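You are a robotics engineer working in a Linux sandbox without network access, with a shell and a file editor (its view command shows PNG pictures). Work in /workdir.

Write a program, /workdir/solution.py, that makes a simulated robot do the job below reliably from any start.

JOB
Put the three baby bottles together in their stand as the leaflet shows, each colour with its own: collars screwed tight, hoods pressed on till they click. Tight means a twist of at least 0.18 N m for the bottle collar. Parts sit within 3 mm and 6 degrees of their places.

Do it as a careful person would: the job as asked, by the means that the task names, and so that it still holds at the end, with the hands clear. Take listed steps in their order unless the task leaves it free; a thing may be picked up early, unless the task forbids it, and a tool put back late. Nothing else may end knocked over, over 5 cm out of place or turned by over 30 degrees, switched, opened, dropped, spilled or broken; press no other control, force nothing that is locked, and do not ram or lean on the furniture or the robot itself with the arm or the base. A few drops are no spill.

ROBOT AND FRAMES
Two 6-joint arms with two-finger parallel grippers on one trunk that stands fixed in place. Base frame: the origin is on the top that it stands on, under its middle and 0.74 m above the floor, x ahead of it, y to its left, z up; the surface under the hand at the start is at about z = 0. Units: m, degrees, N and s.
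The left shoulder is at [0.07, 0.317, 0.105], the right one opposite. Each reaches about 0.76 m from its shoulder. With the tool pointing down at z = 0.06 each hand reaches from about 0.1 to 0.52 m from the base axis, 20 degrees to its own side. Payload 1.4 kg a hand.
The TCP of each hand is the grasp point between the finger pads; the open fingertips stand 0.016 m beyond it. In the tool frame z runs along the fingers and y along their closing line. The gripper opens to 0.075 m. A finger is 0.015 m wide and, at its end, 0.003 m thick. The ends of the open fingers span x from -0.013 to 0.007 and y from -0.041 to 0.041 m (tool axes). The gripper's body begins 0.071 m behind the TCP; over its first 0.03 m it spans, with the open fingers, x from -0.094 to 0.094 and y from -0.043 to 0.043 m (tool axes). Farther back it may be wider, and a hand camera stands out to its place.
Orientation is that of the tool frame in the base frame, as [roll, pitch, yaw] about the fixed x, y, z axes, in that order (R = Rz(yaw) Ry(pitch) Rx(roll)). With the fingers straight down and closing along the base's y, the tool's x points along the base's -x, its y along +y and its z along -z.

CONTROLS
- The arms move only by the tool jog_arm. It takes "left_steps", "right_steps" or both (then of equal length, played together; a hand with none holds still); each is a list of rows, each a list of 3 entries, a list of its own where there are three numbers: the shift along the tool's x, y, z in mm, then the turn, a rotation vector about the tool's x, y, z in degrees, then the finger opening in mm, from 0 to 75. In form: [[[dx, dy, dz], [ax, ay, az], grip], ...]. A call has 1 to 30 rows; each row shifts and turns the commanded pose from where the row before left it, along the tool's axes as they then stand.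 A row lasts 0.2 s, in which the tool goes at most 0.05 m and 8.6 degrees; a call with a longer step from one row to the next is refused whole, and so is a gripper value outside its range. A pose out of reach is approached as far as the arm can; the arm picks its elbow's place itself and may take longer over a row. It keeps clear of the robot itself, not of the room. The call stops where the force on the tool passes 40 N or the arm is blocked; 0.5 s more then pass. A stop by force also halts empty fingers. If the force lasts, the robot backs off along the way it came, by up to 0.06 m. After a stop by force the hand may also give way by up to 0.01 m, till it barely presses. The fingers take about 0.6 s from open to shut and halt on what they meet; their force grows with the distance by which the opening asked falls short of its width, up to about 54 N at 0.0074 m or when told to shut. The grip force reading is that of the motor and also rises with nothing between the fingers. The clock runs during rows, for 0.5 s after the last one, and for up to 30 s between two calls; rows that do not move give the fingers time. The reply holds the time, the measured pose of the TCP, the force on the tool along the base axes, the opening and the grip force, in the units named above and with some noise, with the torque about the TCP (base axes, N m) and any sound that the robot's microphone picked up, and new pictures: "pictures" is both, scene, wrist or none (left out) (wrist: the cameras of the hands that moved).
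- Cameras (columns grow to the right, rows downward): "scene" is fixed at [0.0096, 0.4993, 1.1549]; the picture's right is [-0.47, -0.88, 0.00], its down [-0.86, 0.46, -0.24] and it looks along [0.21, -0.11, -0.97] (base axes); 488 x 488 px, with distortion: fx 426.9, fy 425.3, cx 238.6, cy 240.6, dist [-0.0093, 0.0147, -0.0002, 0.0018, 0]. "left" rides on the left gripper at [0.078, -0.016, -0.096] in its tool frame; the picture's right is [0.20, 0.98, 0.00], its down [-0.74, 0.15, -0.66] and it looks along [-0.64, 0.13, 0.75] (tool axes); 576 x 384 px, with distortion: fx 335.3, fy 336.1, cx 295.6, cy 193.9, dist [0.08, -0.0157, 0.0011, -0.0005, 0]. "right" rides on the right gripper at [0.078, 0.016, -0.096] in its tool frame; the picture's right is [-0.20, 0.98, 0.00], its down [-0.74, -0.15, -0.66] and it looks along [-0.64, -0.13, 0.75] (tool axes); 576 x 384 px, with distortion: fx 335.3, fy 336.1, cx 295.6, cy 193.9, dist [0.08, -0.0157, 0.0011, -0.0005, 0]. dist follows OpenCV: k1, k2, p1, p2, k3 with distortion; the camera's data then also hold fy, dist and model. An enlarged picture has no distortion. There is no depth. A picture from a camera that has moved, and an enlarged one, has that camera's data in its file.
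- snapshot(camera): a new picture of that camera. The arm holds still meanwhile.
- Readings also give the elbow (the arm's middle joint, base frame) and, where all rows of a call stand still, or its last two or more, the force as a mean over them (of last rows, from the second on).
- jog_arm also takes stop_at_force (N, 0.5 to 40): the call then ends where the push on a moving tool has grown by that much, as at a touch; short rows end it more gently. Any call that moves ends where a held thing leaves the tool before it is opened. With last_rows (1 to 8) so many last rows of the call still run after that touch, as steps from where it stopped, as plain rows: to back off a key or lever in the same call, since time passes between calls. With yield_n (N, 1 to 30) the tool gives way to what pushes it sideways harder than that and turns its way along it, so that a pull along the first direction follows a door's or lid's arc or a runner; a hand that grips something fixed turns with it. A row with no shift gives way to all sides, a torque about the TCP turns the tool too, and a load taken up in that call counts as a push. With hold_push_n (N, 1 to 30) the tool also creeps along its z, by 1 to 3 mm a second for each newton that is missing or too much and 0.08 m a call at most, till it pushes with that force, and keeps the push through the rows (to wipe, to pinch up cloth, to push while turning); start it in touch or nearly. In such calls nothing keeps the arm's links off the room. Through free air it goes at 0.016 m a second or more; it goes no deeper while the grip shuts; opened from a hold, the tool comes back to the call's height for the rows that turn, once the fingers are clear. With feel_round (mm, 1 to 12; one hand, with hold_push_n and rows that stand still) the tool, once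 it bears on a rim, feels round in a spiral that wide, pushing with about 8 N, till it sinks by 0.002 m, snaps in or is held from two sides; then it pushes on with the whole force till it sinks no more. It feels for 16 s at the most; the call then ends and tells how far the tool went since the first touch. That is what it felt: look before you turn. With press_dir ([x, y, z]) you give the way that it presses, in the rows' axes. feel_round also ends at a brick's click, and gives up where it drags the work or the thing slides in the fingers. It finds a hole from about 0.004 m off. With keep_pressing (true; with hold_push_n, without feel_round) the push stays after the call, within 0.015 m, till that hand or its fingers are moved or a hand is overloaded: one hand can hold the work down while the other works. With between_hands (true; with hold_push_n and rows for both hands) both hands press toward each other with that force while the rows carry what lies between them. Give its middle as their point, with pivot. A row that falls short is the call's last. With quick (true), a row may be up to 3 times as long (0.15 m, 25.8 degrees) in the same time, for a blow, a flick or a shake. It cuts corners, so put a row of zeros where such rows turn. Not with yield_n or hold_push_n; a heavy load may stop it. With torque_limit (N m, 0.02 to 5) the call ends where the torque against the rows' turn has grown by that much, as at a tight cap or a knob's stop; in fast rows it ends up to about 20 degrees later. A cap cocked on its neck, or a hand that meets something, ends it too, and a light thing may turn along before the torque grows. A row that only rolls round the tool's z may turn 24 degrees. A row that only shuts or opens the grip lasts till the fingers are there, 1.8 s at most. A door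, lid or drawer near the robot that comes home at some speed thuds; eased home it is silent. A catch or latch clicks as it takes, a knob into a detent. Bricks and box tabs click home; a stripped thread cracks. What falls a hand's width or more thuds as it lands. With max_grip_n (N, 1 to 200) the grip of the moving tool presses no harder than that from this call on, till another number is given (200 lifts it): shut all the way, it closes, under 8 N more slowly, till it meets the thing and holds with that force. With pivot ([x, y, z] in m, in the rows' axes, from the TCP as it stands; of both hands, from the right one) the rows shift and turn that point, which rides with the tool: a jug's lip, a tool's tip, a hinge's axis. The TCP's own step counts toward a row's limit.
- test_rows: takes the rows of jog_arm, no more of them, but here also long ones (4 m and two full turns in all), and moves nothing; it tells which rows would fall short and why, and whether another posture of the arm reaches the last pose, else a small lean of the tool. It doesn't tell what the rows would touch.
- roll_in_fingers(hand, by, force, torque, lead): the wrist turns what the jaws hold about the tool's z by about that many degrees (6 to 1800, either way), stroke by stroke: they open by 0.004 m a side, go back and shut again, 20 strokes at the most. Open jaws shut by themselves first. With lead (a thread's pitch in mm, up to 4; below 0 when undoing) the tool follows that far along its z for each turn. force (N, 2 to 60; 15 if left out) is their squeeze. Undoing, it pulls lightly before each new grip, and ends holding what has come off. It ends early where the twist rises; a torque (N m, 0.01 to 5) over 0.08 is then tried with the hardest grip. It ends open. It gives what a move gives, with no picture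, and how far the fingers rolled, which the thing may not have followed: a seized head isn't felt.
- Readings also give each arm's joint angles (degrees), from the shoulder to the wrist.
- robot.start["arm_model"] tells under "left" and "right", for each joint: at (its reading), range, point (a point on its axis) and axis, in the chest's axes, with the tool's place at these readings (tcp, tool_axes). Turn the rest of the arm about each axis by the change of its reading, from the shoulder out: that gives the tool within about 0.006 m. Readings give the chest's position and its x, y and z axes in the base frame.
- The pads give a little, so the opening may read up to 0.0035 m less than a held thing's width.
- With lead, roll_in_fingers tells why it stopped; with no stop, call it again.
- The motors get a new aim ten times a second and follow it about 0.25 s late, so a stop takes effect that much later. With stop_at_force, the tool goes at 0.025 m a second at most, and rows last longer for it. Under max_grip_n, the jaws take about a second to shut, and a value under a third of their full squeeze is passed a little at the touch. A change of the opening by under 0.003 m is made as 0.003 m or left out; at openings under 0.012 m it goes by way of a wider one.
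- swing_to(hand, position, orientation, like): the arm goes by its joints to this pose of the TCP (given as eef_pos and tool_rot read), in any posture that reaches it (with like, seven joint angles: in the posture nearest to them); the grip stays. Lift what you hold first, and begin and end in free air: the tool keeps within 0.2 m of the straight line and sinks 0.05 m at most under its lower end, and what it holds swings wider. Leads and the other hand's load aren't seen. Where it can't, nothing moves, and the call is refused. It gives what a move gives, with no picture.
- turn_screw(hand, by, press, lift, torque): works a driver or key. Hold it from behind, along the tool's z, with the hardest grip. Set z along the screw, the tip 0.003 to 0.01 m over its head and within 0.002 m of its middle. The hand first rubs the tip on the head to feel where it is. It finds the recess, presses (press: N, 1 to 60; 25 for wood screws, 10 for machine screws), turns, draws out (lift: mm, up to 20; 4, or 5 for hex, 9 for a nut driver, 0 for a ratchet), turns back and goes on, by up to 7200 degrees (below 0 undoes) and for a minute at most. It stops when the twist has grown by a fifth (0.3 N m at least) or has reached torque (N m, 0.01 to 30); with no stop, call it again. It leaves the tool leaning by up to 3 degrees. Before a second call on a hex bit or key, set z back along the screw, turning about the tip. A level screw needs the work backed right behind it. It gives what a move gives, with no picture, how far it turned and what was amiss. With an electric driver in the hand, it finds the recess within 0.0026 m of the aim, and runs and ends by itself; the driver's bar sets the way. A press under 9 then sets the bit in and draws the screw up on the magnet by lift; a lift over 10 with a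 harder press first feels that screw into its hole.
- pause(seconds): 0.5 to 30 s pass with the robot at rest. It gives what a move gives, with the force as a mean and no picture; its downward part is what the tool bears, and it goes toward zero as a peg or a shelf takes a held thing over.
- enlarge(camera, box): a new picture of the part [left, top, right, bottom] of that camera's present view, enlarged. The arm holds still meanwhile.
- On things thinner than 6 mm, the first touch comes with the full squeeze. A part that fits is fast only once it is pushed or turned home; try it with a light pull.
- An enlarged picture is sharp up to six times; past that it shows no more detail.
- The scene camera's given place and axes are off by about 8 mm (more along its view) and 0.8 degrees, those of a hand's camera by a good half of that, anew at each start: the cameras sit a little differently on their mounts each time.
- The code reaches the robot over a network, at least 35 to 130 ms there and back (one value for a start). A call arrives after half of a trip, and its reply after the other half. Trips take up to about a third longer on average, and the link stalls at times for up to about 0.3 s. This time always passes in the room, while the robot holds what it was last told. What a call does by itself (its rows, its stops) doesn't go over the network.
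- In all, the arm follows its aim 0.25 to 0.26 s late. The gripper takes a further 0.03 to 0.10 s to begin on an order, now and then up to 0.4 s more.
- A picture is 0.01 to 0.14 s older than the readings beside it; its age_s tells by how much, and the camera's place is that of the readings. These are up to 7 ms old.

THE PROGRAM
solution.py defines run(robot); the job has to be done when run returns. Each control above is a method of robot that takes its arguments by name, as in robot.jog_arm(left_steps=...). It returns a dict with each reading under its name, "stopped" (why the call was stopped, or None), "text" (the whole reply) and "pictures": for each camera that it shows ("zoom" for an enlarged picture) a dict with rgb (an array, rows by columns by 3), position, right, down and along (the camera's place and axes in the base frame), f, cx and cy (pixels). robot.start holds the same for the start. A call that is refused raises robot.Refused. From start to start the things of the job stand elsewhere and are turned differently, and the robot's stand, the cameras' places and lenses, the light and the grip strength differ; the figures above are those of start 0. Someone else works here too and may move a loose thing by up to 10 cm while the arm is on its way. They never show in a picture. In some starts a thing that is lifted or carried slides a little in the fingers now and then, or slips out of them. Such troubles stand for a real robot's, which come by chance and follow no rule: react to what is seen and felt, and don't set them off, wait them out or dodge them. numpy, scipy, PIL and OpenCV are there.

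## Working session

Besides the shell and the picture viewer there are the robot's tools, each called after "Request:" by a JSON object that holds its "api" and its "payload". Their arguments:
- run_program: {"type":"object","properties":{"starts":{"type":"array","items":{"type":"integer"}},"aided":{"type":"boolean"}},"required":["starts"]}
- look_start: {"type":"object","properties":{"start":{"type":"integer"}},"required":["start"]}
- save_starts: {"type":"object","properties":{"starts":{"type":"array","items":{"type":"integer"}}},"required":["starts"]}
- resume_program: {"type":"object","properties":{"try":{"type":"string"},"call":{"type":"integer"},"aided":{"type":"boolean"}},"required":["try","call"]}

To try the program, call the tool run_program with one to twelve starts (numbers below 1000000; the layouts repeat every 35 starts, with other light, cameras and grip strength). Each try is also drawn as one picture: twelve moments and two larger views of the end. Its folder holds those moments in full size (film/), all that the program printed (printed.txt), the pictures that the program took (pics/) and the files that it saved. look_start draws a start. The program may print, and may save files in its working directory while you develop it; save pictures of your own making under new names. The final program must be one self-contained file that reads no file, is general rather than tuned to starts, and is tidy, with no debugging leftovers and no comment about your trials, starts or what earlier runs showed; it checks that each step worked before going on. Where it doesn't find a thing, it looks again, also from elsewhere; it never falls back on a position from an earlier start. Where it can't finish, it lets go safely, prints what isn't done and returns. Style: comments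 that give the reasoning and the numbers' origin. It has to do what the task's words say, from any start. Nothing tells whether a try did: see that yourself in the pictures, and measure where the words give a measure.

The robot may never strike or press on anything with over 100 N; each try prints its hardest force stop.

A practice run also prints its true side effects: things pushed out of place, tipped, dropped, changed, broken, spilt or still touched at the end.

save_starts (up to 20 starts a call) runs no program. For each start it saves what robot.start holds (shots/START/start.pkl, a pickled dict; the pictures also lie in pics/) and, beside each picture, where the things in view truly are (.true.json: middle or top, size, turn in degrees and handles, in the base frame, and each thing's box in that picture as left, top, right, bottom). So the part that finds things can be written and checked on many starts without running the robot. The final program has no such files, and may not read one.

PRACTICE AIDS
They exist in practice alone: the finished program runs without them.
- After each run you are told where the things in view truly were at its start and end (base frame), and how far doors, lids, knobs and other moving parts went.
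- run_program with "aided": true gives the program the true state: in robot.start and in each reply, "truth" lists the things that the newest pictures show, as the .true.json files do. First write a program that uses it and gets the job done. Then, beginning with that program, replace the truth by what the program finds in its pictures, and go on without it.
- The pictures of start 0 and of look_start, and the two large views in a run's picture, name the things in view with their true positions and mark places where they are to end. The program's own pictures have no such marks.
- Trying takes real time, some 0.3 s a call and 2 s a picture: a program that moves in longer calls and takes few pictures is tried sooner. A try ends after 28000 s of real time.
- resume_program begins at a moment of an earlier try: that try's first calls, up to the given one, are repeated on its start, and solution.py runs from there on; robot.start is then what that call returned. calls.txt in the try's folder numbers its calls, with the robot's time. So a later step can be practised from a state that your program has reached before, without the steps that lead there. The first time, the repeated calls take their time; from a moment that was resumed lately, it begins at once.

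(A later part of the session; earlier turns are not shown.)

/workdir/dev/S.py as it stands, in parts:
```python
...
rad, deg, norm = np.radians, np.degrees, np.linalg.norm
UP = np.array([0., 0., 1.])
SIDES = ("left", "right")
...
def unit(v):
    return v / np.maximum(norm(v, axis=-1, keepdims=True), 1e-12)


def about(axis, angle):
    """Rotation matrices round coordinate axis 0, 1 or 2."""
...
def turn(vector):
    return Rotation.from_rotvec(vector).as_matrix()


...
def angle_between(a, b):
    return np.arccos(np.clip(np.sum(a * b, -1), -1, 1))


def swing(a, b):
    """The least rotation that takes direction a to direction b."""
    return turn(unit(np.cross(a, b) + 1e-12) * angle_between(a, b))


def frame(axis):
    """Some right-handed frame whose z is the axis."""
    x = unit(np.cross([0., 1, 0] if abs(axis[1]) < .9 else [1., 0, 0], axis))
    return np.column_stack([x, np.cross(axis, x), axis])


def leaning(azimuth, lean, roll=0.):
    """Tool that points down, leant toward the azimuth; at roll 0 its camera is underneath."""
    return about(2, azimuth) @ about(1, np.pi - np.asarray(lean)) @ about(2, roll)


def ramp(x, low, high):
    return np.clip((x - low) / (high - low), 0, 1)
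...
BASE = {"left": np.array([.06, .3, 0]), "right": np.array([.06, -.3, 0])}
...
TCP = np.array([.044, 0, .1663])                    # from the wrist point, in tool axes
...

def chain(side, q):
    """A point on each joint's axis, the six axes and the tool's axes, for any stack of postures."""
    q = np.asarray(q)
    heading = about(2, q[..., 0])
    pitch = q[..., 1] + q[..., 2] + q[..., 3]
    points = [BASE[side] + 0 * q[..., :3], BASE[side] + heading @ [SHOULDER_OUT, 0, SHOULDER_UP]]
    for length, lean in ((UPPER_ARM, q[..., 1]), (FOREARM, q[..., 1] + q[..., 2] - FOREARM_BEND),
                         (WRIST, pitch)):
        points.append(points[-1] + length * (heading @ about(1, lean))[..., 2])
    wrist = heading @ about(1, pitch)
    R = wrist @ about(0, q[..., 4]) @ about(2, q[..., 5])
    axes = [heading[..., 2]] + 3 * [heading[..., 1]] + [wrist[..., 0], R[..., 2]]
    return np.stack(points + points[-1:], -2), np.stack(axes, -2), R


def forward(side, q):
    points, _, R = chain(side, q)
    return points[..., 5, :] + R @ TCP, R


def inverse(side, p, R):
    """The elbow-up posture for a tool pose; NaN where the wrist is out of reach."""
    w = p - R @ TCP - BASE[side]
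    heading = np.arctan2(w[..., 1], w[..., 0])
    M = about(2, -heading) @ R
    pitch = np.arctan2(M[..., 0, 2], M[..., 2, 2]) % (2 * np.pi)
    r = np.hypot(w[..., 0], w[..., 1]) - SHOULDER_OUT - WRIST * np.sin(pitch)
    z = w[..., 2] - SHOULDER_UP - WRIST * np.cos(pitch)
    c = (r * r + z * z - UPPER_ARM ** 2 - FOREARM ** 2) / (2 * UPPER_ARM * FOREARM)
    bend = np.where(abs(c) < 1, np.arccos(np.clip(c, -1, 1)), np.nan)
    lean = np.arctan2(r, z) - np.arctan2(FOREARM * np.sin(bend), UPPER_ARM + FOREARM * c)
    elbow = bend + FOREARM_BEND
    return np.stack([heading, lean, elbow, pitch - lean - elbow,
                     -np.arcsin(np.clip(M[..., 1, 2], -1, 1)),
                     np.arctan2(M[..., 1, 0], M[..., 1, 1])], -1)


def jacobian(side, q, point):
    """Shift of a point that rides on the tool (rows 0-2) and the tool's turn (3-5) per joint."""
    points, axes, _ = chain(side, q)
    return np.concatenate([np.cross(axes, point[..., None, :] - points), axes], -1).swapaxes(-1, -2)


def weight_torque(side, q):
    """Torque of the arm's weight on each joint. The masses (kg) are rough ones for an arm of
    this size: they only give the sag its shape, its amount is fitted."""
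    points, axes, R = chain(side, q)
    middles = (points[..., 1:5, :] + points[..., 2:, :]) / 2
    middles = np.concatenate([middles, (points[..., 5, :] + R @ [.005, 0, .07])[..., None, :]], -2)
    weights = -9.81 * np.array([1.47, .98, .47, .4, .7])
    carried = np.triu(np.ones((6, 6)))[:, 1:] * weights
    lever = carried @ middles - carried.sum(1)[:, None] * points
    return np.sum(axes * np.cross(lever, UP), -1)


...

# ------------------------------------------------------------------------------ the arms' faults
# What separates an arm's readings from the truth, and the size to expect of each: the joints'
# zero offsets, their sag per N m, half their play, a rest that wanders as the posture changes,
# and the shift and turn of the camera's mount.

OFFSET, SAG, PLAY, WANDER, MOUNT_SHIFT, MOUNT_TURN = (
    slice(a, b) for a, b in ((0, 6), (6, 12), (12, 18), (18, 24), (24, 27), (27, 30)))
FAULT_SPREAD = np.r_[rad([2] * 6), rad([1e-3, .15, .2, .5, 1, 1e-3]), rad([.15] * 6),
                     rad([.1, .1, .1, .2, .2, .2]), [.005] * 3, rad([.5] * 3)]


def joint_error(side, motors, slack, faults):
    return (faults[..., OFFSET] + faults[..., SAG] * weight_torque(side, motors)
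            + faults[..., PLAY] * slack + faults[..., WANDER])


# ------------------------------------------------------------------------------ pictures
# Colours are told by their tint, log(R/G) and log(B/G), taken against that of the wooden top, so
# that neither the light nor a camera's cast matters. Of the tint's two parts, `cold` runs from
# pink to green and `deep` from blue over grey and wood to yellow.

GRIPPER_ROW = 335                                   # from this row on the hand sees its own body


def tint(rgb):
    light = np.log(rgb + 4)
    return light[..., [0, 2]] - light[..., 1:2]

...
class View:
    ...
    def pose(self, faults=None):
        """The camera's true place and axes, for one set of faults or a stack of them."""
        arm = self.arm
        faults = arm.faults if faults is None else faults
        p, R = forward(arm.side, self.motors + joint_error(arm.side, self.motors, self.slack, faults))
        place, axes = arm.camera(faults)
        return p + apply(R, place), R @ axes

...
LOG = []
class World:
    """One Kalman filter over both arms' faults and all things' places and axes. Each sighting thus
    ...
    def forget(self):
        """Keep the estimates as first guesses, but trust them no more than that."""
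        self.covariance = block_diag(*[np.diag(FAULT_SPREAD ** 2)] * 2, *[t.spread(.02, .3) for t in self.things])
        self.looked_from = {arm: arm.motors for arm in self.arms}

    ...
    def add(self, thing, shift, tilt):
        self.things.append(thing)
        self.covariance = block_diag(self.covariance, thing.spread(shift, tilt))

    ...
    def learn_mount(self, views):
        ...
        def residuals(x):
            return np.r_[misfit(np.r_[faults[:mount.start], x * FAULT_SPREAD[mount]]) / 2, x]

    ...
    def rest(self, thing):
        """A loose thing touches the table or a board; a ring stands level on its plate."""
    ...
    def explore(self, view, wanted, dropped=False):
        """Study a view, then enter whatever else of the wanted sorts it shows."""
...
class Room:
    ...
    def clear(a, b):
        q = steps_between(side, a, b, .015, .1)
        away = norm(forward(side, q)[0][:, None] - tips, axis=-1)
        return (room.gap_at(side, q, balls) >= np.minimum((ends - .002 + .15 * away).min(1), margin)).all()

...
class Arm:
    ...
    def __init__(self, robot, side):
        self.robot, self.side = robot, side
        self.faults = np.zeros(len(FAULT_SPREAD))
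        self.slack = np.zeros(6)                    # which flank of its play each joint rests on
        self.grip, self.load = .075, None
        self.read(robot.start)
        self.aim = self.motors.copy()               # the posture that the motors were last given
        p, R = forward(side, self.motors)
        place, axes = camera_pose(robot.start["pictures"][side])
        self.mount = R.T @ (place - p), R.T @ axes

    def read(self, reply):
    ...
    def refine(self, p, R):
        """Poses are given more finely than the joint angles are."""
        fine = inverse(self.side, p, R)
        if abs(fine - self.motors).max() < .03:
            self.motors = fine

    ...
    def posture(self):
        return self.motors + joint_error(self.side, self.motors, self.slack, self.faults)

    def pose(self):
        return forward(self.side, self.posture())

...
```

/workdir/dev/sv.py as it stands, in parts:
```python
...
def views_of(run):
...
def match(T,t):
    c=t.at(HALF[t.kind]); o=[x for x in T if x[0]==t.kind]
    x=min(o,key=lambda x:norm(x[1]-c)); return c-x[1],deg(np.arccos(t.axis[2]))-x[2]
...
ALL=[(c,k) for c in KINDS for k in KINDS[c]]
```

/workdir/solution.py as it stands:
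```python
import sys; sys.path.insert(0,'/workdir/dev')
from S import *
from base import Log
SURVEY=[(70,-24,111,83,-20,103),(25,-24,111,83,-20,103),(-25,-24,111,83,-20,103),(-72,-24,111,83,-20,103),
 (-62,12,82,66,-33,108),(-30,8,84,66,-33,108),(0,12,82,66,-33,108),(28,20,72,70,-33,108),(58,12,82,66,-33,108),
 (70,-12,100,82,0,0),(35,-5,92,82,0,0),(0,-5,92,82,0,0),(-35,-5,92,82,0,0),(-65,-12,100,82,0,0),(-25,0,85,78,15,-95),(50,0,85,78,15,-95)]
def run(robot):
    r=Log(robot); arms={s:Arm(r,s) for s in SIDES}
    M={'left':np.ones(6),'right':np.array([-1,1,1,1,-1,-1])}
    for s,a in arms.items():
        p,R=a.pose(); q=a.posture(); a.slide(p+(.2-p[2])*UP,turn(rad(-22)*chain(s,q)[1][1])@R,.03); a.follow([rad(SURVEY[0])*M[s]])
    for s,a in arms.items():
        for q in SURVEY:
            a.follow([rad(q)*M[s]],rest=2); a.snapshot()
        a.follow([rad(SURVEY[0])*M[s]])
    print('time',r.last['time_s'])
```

```bash
cd /workdir; for r in 013 014 015; do echo "=== $r"; tail -n +2 runs/${r}_start1/solution.py | head -50; cut -c1-230 runs/${r}_start1/printed.txt | grep -v "^ *$" | tail -22; done
```

```text
=== 013
from xp import *
def run(robot):
    x=X(robot,'n'); L,A=x.arm['left'],x.arm['right']
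    c=V(.389,-.181,0); p,R=A.pose(); Q=about(2,rad(60)); p=c+Q@(p-c); R=Q@R
    for k in range(4):
        A.set_grip(.062); x.arc('right',c,p,R,-60,70); Q=about(2,rad(70)); A.trim(c+Q@(p-c),Q@R); A.set_grip(0,30); x.state('right','regrip'); x.show('right',c)
        for a in(70,37,5,-28):
            x.arc('right',c,p-.002*UP,R,a,a-32); x.state('right',f'twist {a-32}'); x.show('right',c)
        p[2]=A.pose()[0][2]
        x.save(f'o{k}')
    x.zoom('right',c+.12*UP)
regrip p [ 387.3 -185.2  128.7] lag [-0.1 -0.5  0.6 -0.4  0.  -0.1] F [-1.7 -0.6 -0.2] M [ 0.   -0.02  0.  ] open 0.0507 31.1  []
     stand 311 -221 16 y -153 t 0 | bottle 389 -181 65 y -164 t 1 | vent 388 -180 91 y 26 t 1 | teat 387 -180 147 y 115 t 1 | collar 388 -181 125 y -1 t 1 |
twist 38 p [ 386.9 -184.5  127.8] lag [ 0.1 -0.8  1.1 -1.3  0.7  1.2] F [3.8 0.8 1.9] M [0.03 0.03 0.09] open 0.0507 30.4  []
     stand 311 -221 16 y -153 t 0 | bottle 389 -181 64 y -166 t 1 | vent 388 -180 91 y 24 t 1 | teat 388 -180 147 y 113 t 1 | collar 388 -180 124 y -32 t 1 |
twist 5 p [ 385.7 -182.5  127.5] lag [ 0.1 -0.6  0.7 -0.7  0.8  1.1] F [ 1.9 -0.6  1. ] M [0.03 0.03 0.04] open 0.0507 30.6  []
     stand 311 -221 16 y -153 t 0 | bottle 388 -180 64 y -174 t 0 | vent 388 -180 91 y 16 t 0 | teat 388 -179 147 y 105 t 0 | collar 388 -180 124 y -65 t 0 |
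twist -27 p [ 386.5 -180.4  128. ] lag [ 0.2 -0.3  0.5 -0.1  0.6  0.9] F [-1.1 -0.5 -0.3] M [0.   0.01 0.02] open 0.0507 30.4  []
     stand 311 -221 16 y -153 t 0 | bottle 389 -180 64 y 158 t 0 | vent 389 -179 91 y -12 t 0 | teat 389 -179 147 y 77 t 0 | collar 389 -180 124 y -97 t 0 |
twist -60 p [ 387.2 -178.7  127.8] lag [-0.1 -0.2  0.3  0.1 -0.1  1. ] F [-1.5 -1.4 -0.4] M [-0.01  0.    0.01] open 0.0507 30.6  []
     stand 311 -221 16 y -153 t 0 | bottle 389 -180 64 y 125 t 1 | vent 389 -179 91 y -44 t 1 | teat 389 -179 147 y 45 t 0 | collar 388 -180 124 y -130 t 0 | teat 388 -179 147 y 44 t 1 |
== saved o2 call 58 wall 87 robot 217.6
regrip p [ 389.3 -185.1  128.5] lag [-0.1 -0.7  1.1 -1.2 -0.3 -0.3] F [-2.6 -0.5  0. ] M [-0.01  0.02 -0.01] open 0.0507 30.4  []
     stand 311 -221 16 y -153 t 0 | bottle 390 -180 65 y 125 t 0 | vent 390 -180 92 y -44 t 0 | teat 390 -180 148 y 44 t 0 | collar 390 -180 125 y -130 t 0 |
twist 38 p [ 387.2 -184.2  126.4] lag [-0.1 -0.6  1.  -1.   0.3  1.1] F [1.2 0.4 0.5] M [-0.01 -0.01  0.03] open 0.0507 29.9  []
     stand 311 -221 16 y -153 t 0 | bottle 389 -180 64 y 123 t 0 | vent 389 -180 91 y -47 t 0 | teat 390 -180 147 y 42 t 0 | collar 389 -180 124 y -162 t 0 |
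twist 5 p [ 386.6 -182.5  126.4] lag [-0.1 -0.8  1.2 -0.9  0.2  1.1] F [1.7 0.5 1. ] M [ 0.   -0.02  0.04] open 0.0507 30.1  []
     stand 311 -221 16 y -153 t 0 | bottle 389 -180 64 y 103 t 0 | vent 390 -180 91 y -66 t 0 | teat 390 -180 147 y 22 t 0 | collar 390 -180 123 y 165 t 0 |
twist -27 p [ 386.  -180.8  126.5] lag [-0.1 -0.4  0.7 -0.4  0.1  1.1] F [-2.  -2.3  0.3] M [-0.04 -0.01  0.03] open 0.0507 29.5  []
     stand 311 -221 16 y -153 t 0 | bottle 389 -180 64 y 71 t 1 | vent 389 -180 91 y -99 t 1 | teat 389 -180 147 y -10 t 1 | collar 388 -180 124 y 133 t 1 |
twist -60 p [ 386.8 -179.4  127. ] lag [ 0.1 -0.4  0.8 -0.5  0.1  1.1] F [-2.9 -1.7 -0.4] M [-0.01 -0.06  0.03] open 0.0507 30.1  []
     stand 311 -221 16 y -153 t 0 | bottle 389 -180 64 y 38 t 1 | vent 389 -181 91 y -132 t 1 | teat 388 -181 147 y -43 t 1 | collar 388 -180 124 y 100 t 1 | vent 389 -180 91 y -132 t 1 |
== saved o3 call 78 wall 116 robot 235.7
=== 014
from xp import *
def run(robot):
    x=X(robot,'o3'); L,A=x.arm['left'],x.arm['right']
    c=V(.389,-.181,0); p,R=A.pose(); Q=about(2,rad(60)); p=c+Q@(p-c); R=Q@R; p[:2]=.385,-.183; p[2]=.130
    for k in range(4):
        A.set_grip(.062); A.aim=A.motors.copy(); x.arc('right',c,p,R,-60,70); Q=about(2,rad(70)); A.trim(c+Q@(p-c),Q@R); A.set_grip(0,35); x.state('right','regrip'); x.show('right',c)
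        for a in(70,27,-16):
            ok=x.arc('right',c,p,R,a,a-43,hold_push_n=10 if k<2 else 20,press_dir=(R.T@-UP).tolist(),torque_limit=.3); x.state('right',f'twist {a-43}'); x.show('right',c)
            if not ok: break
        p[2]=A.pose()[0][2]
        x.save(f'p{k}')
        if not ok: break
    x.zoom('right',c+.12*UP)
     stand 311 -221 16 y -153 t 0 | bottle 390 -181 64 y 33 t 1 | vent 391 -181 91 y -136 t 1 | teat 391 -181 147 y -48 t 1 | collar 390 -181 122 y -72 t 1 | bottle 390 -180 64 y 33 t 1 |
twist -16 p [ 387.4 -182.4  125.8] lag [-0.1  0.4 -1.1  1.9 -0.2  1. ] F [-3.3 -1.8 11.3] M [-0.23  0.1   0.08] open 0.051 30.7  []
     stand 311 -221 16 y -153 t 0 | bottle 390 -181 64 y 31 t 1 | vent 391 -181 91 y -138 t 1 | teat 391 -181 147 y -50 t 1 | collar 390 -181 122 y -114 t 1 | teat 391 -182 147 y -50 t 1 |
twist -59 p [ 387.8 -181.4  126. ] lag [ 0.   0.3 -0.9  1.5 -0.8  1.3] F [-1.5 -1.8 10.4] M [-0.2   0.09  0.07] open 0.051 29.8  []
     stand 311 -221 16 y -153 t 0 | bottle 390 -181 64 y 29 t 1 | vent 390 -182 91 y -140 t 1 | teat 389 -183 147 y -51 t 1 | collar 389 -182 122 y -157 t 1 |
== saved p1 call 33 wall 62 robot 268.8
regrip p [ 389.2 -185.1  126.5] lag [-0.2  0.2 -0.6  0.8 -0.  -1. ] F [1.4 0.8 0.8] M [-0.01  0.01 -0.02] open 0.0507 30.4  []
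     stand 311 -221 16 y -153 t 0 | bottle 390 -180 64 y 29 t 0 | vent 389 -180 91 y -140 t 0 | teat 389 -180 147 y -51 t 0 | collar 390 -180 121 y -158 t 0 |
twist 27 p [ 387.6 -183.4  123. ] lag [-0.   1.2 -2.4  2.9  0.6  0.2] F [-3.6 -2.2 18.2] M [-0.02  0.09  0.09] open 0.0507 29.7  []
     stand 311 -221 16 y -153 t 0 | bottle 390 -180 64 y 28 t 0 | vent 390 -180 90 y -140 t 0 | teat 390 -179 146 y -51 t 0 | collar 391 -179 121 y 159 t 0 |
twist -16 p [ 388.5 -183.1  122.2] lag [-0.1  1.  -2.3  3.3 -0.6  1.1] F [-4.2 -1.2 19.5] M [-0.25 -0.02  0.06] open 0.0507 30.1  []
     stand 311 -221 16 y -153 t 0 | bottle 391 -180 64 y 28 t 1 | vent 391 -180 90 y -141 t 1 | teat 391 -180 146 y -52 t 1 | collar 391 -181 120 y 117 t 1 | collar 392 -181 120 y 117 t 1 |
twist -59 p [ 388.9 -182.5  122.3] lag [-0.1  1.  -2.3  3.1 -1.5  1.2] F [-1.8 -0.4 20.5] M [-0.37  0.07  0.1 ] open 0.0507 30.0  []
     stand 311 -221 16 y -153 t 0 | bottle 391 -181 64 y 27 t 1 | vent 390 -182 91 y -142 t 1 | teat 390 -183 147 y -53 t 1 | collar 391 -183 121 y 74 t 1 |
== saved p2 call 49 wall 99 robot 285.1
regrip p [ 389.7 -185.9  123. ] lag [ 0.1  0.2 -0.4  0.6 -0.  -0.7] F [-1.8  0.   0.5] M [-0.02 -0.04 -0.04] open 0.051 30.4  []
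     stand 311 -221 16 y -153 t 0 | bottle 390 -181 64 y 27 t 0 | vent 389 -181 91 y -142 t 0 | teat 389 -180 146 y -53 t 0 | collar 390 -181 120 y 74 t 0 |
twist 27 p [ 387.8 -184.1  119.2] lag [ 0.1  0.9 -2.   2.5  0.6  0.8] F [-3.3 -0.7 21.5] M [-0.1  -0.03  0.1 ] open 0.051 30.6  []
     stand 311 -221 16 y -153 t 0 | bottle 390 -180 64 y 24 t 0 | vent 390 -180 90 y -145 t 0 | teat 390 -180 146 y -57 t 0 | collar 391 -180 120 y 31 t 0 |
twist -16 p [ 388.2 -183.4  120.9] lag [0. 0. 0. 0. 0. 0.] F [-0.6 -0.5  4.8] M [ 0.   -0.03 -0.08] open 0.051 30.4 stopped in row 7 (right hand): the torque grew by the amount asked; the commanded pose is  []
     stand 311 -221 16 y -153 t 0 | bottle 390 -180 64 y 14 t 0 | vent 390 -180 91 y -154 t 0 | teat 390 -180 146 y -67 t 0 | collar 391 -180 120 y -1 t 0 |
== saved p3 call 61 wall 122 robot 297.7
=== 015
from xp import *
def run(robot):
    x=X(robot,'p3'); L,A=x.arm['left'],x.arm['right']
    c=V(.390,-.1805,0)
    x.release('right','cp',c+.1065*UP,back=.07); x.show('right',c); x.zoom('right',c+.13*UP)
    x.save('q')
    x.pick('right','hp',25,.028,pad=(-.002,0,.005),opening=.075,force=20,back=.06)
    x.save('r')
    seat=c+.126*UP
    p,R=x.hover('right',seat,.046,but=('rp','bp','v2','t0','cp'))
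    x.save('s')
    for z in(.02,.011,.006,.002):
        ok=A.slide(p+z*UP,R,.004 if z<.015 else .012,rest=1,**(dict(stop_at_force=5) if z<.015 else {})); x.state('right',f'down {z}'); x.show('right',c)
        if z in(.011,): x.zoom('right',c+.14*UP)
        if not ok: break
    x.zoom('right',c+.14*UP)
    x.save('t')
    for f in(6,10,15,20,28):
        A.play([],rest=8,hold_push_n=f,press_dir=(R.T@-UP).tolist()); x.state('right',f'press {f}'); x.show('right',c)
    x.zoom('right',c+.14*UP)
    x.save('u')
in hand: truth-model [-0.3 -0.3 -0.7] tilt 1 model tilt 0.2
== saved s call 30 wall 31 robot 327.0
down 0.02 p [ 385.5 -182.4  178.3] lag [ 0.2 -0.4  0.4 -0.9  0.9  1.4] F [2.1 0.5 1.5] M [-0.02  0.03 -0.05] open 0.051 18.9  []
     stand 311 -221 16 y -153 t 0 | bottle 390 -181 64 y 15 t 0 | vent 389 -181 90 y -154 t 0 | teat 390 -180 146 y -66 t 0 | collar 390 -181 120 y -1 t 0 | hood 388 -180 169 y 97 t 1 |
down 0.011 p [ 385.1 -182.6  168.7] lag [ 0.  -0.4  0.3 -0.9  0.8  1.4] F [1.8 1.2 0.6] M [-0.03  0.01 -0.08] open 0.051 18.4  []
     stand 311 -221 16 y -153 t 0 | bottle 390 -181 64 y 15 t 0 | vent 389 -181 90 y -154 t 0 | teat 390 -180 146 y -66 t 0 | collar 390 -181 120 y -1 t 0 | hood 387 -180 159 y 97 t 1 |
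down 0.006 p [ 387.3 -181.8  166.1] lag [ 0.1 -0.2  0.3 -0.3  0.9  1.5] F [2.6 1.1 4.1] M [-0.09 -0.06 -0.04] open 0.051 18.4  []
     stand 311 -221 16 y -153 t 0 | bottle 391 -180 65 y 14 t 2 | vent 391 -180 91 y -155 t 2 | collar 393 -180 121 y -1 t 2 | hood 390 -179 157 y 97 t 1 |
down 0.002 p [ 390.9 -181.6  164.6] lag [0.1 0.  0.4 0.5 0.6 1.7] F [0.9 0.3 6.1] M [-0.07 -0.08 -0.02] open 0.051 18.0  []
     stand 311 -221 16 y -153 t 0 | bottle 393 -180 65 y 15 t 4 | vent 394 -180 92 y -154 t 4 | collar 397 -180 121 y -1 t 4 | hood 394 -179 156 y 97 t 2 |
== saved t call 46 wall 46 robot 333.0
press 6 p [ 387.7 -181.5  160. ] lag [ 0.1  0.3 -0.8  0.9  1.   1.8] F [-3.8 -1.3  3.6] M [0.01 0.03 0.01] open 0.051 18.2  []
     stand 311 -221 16 y -153 t 0 | bottle 390 -180 64 y 15 t 1 | vent 389 -180 91 y -154 t 1 | collar 390 -179 120 y 0 t 1 | hood 390 -179 151 y 98 t 1 |
press 10 p [ 390.  -180.1  158.4] lag [ 0.2  0.6 -1.7  2.4  1.3  1.9] F [-0.8 -0.3 12.8] M [0.   0.1  0.02] open 0.051 18.6  ['heard: snap']
     stand 311 -221 16 y -153 t 0 | bottle 391 -179 65 y 16 t 2 | vent 391 -179 91 y -153 t 2 | collar 392 -178 121 y 1 t 2 | hood 393 -177 151 y 98 t 2 |
press 15 p [ 391.6 -179.6  157.9] lag [ 0.1  0.8 -2.3  3.4  1.2  1.8] F [-2.8 -0.1 14.1] M [ 0.02  0.09 -0.02] open 0.0507 18.0  []
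     stand 311 -221 16 y -153 t 0 | bottle 391 -179 65 y 16 t 3 | vent 392 -178 91 y -153 t 3 | collar 393 -178 121 y 1 t 3 | hood 394 -177 151 y 98 t 3 |
press 20 p [ 400.  -176.9  154.7] lag [-0.   1.2 -4.1  7.4  1.   1.8] F [-3.2  0.  17. ] M [-0.03 -0.03 -0.07] open 0.0507 18.4  []
     stand 311 -221 16 y -153 t 0 | bottle 394 -179 66 y 17 t 6 | vent 396 -177 92 y -152 t 6 | collar 399 -176 122 y 2 t 6 | hood 402 -175 152 y 99 t 6 |
press 28 p [ 405.2 -175.2  130. ] lag [-0.1  0.9 -9.8 14.4  0.8  1.3] F [-1.1 -0.4 14. ] M [-0.09  0.03 -0.02] open 0.051 18.6  []
     stand 311 -221 16 y -153 t 0 | bottle 394 -179 66 y 18 t 7 | vent 396 -177 93 y -151 t 7 | collar 400 -176 122 y 3 t 7 | hood 403 -174 151 y 100 t 7 |
== saved u call 63 wall 85 robot 345.1
```

```bash
cd /workdir; mkdir -p old; cp -r src old/src3; cp dev/S.py old/S3.py; python3 - <<'E'
import re
def sub(f,a,b,n=1):
    s=open(f).read(); assert a in s,(f,a); open(f,'w').write(s.replace(a,b) if n==0 else s.replace(a,b,n))
f='src/10_kin.py'
for a,b in [('def chain(side, q)','def chain(foot, q)'),('[BASE[side] + 0 * q[..., :3], BASE[side] + heading','[foot + 0 * q[..., :3], foot + heading'),('def forward(side, q)','def forward(foot, q)'),
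 ('def inverse(side, p, R)','def inverse(foot, p, R)'),('TCP - BASE[side]','TCP - foot'),('def jacobian(side, q, point)','def jacobian(foot, q, point)'),('def weight_torque(side, q)','def weight_torque(q)'),
 ('''its amount is fitted."""
    points, axes, R = chain(side, q)''','''its amount is fitted."""
    points, axes, R = chain(0, q)''')]: sub(f,a,b)
sub(f,'chain(side, q)','chain(foot, q)',0)
sub(f,'''    """Shift of a point that rides on the tool (rows 0-2) and the tool's turn (3-5) per joint."""''','''    """How far a point that rides on the tool shifts (last axis) per turn of each joint."""''')
sub(f,'''np.concatenate([np.cross(axes, point[..., None, :] - points), axes], -1).swapaxes(-1, -2)''','''np.cross(axes, point[..., None, :] - points)''')
f='src/00_head.py'
sub(f,'''    """Some right-handed frame whose z is the axis."""
    x = unit(np.cross([0., 1, 0] if abs(axis[1]) < .9 else [1., 0, 0], axis))
    return np.column_stack([x, np.cross(axis, x), axis])''','''    """The frame whose z is the axis and whose y is level."""
    return about(2, np.arctan2(axis[..., 1], axis[..., 0])) @ about(1, angle_between(axis, UP))''')
sub(f,'''    return turn(unit(np.cross(a, b) + 1e-12) * angle_between(a, b))''','''    return turn(unit(np.cross(a, b) + [0, 1e-9, 0]) * angle_between(a, b)[..., None])''')
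sub(f,'''def leaning(azimuth, lean, roll=0.):
    """Tool that points down, leant toward the azimuth; at roll 0 its camera is underneath."""
    return about(2, azimuth) @ about(1, np.pi - np.asarray(lean)) @ about(2, roll)


''','')
open('src/18_faults.py','w').write('''

# ------------------------------------------------------------------------------ the arms' faults
# What separates an arm's readings from the truth, and the size to expect of each: the joints'
# zero offsets, their sag per N m, half their play, a rest that wanders as the posture changes,
# the shift and turn of the camera's mount, and a shift of the whole arm.

OFFSET, SAG, PLAY, WANDER, MOUNT_SHIFT, MOUNT_TURN, FOOT = (
    slice(a, b) for a, b in ((0, 6), (6, 12), (12, 18), (18, 24), (24, 27), (27, 30), (30, 33)))
FAULT_SPREAD = np.r_[rad([.5, .5, .5, 2.3, 2, 2.2]), rad([1e-3, .05, .07, .3, 1, 1e-3]), rad([.12] + [.05] * 5),
                     rad([.07, .07, .07, .12, .12, .12]), [.005] * 3, rad([.5] * 3), [.003] * 3]


def joint_error(motors, slack, faults):
    return (faults[..., OFFSET] + faults[..., SAG] * weight_torque(motors)
            + faults[..., PLAY] * slack + faults[..., WANDER])


def fault_covariance():
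    """The readings put the TCP within a few mm although the wrist is degrees off: so, with the
    tool upright in the middle of the arm's range, the shift makes up for the joints' errors."""
    middle = np.array([.34, 0, .13])
    q = inverse(0, middle, about(1, np.pi))
    mixing = np.diag(FAULT_SPREAD)
    mixing[FOOT] -= jacobian(0, q, middle).T @ (mixing[OFFSET] + weight_torque(q)[:, None] * mixing[SAG])
    return mixing @ mixing.T
''')
f='src/20_sight.py'
sub(f,'''forward(arm.side, self.motors + joint_error(arm.side, self.motors, self.slack, faults))''','''forward(arm.foot(faults), self.motors + joint_error(self.motors, self.slack, faults))''')
f='src/30_world.py'
sub(f,'*[np.diag(FAULT_SPREAD ** 2)] * 2','*[fault_covariance()] * 2')
sub(f,'np.r_[faults[:mount.start], x * FAULT_SPREAD[mount]]','np.r_[faults[:mount.start], x * FAULT_SPREAD[mount], 0, 0, 0]')
f='src/45_arm.py'
sub(f,'forward(side, self.motors)','forward(BASE[side], self.motors)')
sub(f,'fine = inverse(self.side, p, R)','fine = inverse(BASE[self.side], p, R)')
sub(f,'joint_error(self.side, ','joint_error(',0)
sub(f,'''    def pose(self):
        return forward(self.side, self.posture())''','''    def foot(self, faults=None):
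        return BASE[self.side] + (self.faults if faults is None else faults)[..., FOOT]

    def pose(self):
        return forward(self.foot(), self.posture())''')
E
python3 dev/mk.py; cd dev; cat > t.py <<'E'
from sv import *
from multiprocessing import Pool
def one(run):
    arms,V,T=views_of(run); W=World(list(arms.values())); t0=time.time(); LOG.clear()
    for k in SIDES: W.learn_mount(V[k])
    rested=set()
    for v in V['left']+V['right']:
        W.explore(v,ALL)
        for t in list(W.things):
            if t.hits>1.2 and t.hits>t.misses and t not in rested: W.rest(t); rested.add(t)
    txt=f'{run[-4:]} {time.time()-t0:.0f}s '; good=set(); E=[]
    for t in W.things:
        e,a=match(T,t)
        if norm(e)<.015 and abs(a)<7: good.add(t); E.append(e*1000); txt+=f'{t.kind[0]}{t.hits:.0f}'+(f'-{t.misses:.0f}' if t.misses else '')+' '
        else: txt+=f'[{t} {t.hits:.1f}/{t.misses:.1f} {norm(e)*1000:.0f} {a:.0f}] '
    return txt+f'n={len(good)} mean {np.mean(E,0).round(1)} sd {np.std(E,0).round(1)}'
for txt in Pool(2).imap(one,sorted(glob.glob('/workdir/runs/017_*'))): print(txt)
E
python3 t.py
```

```text
1015 7s v5 t4 v4 r2 t6 t4 r4 r6 c8 c6 h7 h8 [beige teat 0.5/2.0 427 12] v2 b1 b1 [pink hood 2.5/1.0 2 -12] c2 h1 n=17 mean [-1.3 -1.  -0.5] sd [1.5 1.  2.5]
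1016 10s b2 v8 t6 t5 b4 v8 b4 v6 t4 [green collar 0.5/0.0 1111 -15] r6 r3 h4 c4 h5 c3 h3 c2 n=17 mean [-1.3 -0.4  0.3] sd [1.2 0.7 1.8]
1017 6s v2 b2 t2 b2 v5 v4 t3 r5 r7 r5 h6 c3 h6 c7 b1 c3 [beige teat 0.6/0.0 211 20] [beige teat 0.7/0.9 16 3] h2 n=17 mean [ 0.6 -0.3  1.3] sd [1.8 1.4 2.1]
1018 6s v4 [beige teat 0.6/2.4 39 -0] t2 t4 r5 r3 r6 c5 [yellow hood 2.9/0.7 208 -1] c6 b2 [beige teat 0.7/2.8 8 -14] v0 t1 b1 [pink hood 1.9/1.8 3 -9] h3 v1 h2-1 [pink hood 1.2/0.0 2 -7] c0 [green hood 0.7/0.0 11 -8] n=16 mean [1.  0.4 0.3] sd [2.3 1.8 2.9]
1019 6s t2 v4 v3 t4 r5 r4 c6 r4 c4 c5 [pink hood 2.3/2.0 6 -9] v4 t3 h6 h4 b1 h2 n=16 mean [ 0.7  2.  -1. ] sd [1.  2.1 1.9]
1020 10s v4-2 v5 t6-1 r5 t6 r6 v4 b5 [green collar 0.5/0.0 1227 -7] b4 r5 t2 h2 h4 h4 c2 c3 c2 b2 n=18 mean [-0.3 -0.8  0.4] sd [0.9 0.7 1.3]
1021 6s t3 v1 v4 t3 t3 b4 r6 c9 c7 r4 h5 h6 c5 [beige teat 0.5/2.0 464 8] v4 b3 b2 r4 h4 n=18 mean [ 2.  -0.5 -0.7] sd [2.5 1.2 1.9]
1022 6s v4 b2 t2 v6 r2 t4 t4 r3 c5 c6 h6 c3 r6 [pink hood 0.4/2.8 26 -13] v2 b2 b2 h3 h1 n=18 mean [-0.6 -0.9 -0.5] sd [0.9 0.8 1.9]
1023 7s v3 b2 t2 v5 v4 r5 r5 h6 c5 c7 r6 c4 [green hood 3.9/0.0 4 -8] h7 t3 [beige teat 0.7/2.3 8 -16] b2 b2 t2 [beige teat 0.5/0.6 199 2] n=17 mean [-1.8  0.4  0.8] sd [1.  0.8 1.8]
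1024 9s b2 b2 t3 t8 b6 v4 v7 r6 c4 [beige teat 3.9/1.0 7 -17] r6 r5 v3 b4 [yellow bottle 0.7/0.0 112 -24] h2 h5 h4 c1 [beige teat 0.6/0.0 366 7] c4 [beige teat 0.5/0.0 17 -5] n=18 mean [-1.   0.7  1.3] sd [0.9 1.1 2.1]
1025 9s b2 v5 t6 [beige teat 2.2/0.8 5 -19] v1 c5 r4 r5 c5 t4 b3 v3 b1 r2-1 h4 c3 h3 [yellow ring 1.0/0.0 4 11] h3 t1 n=18 mean [ 0.7  0.3 -0.4] sd [2.5 1.7 1.8]
1026 8s v4 t2-3 b3 v5 v5-1 b4 t5 r7 r5 c3 r5 h4 c6 b3 h2 c2 h4 t1 [beige teat 0.5/0.0 524 13] n=18 mean [-0.  -0.4 -0.9] sd [0.9 1.4 1.5]
```

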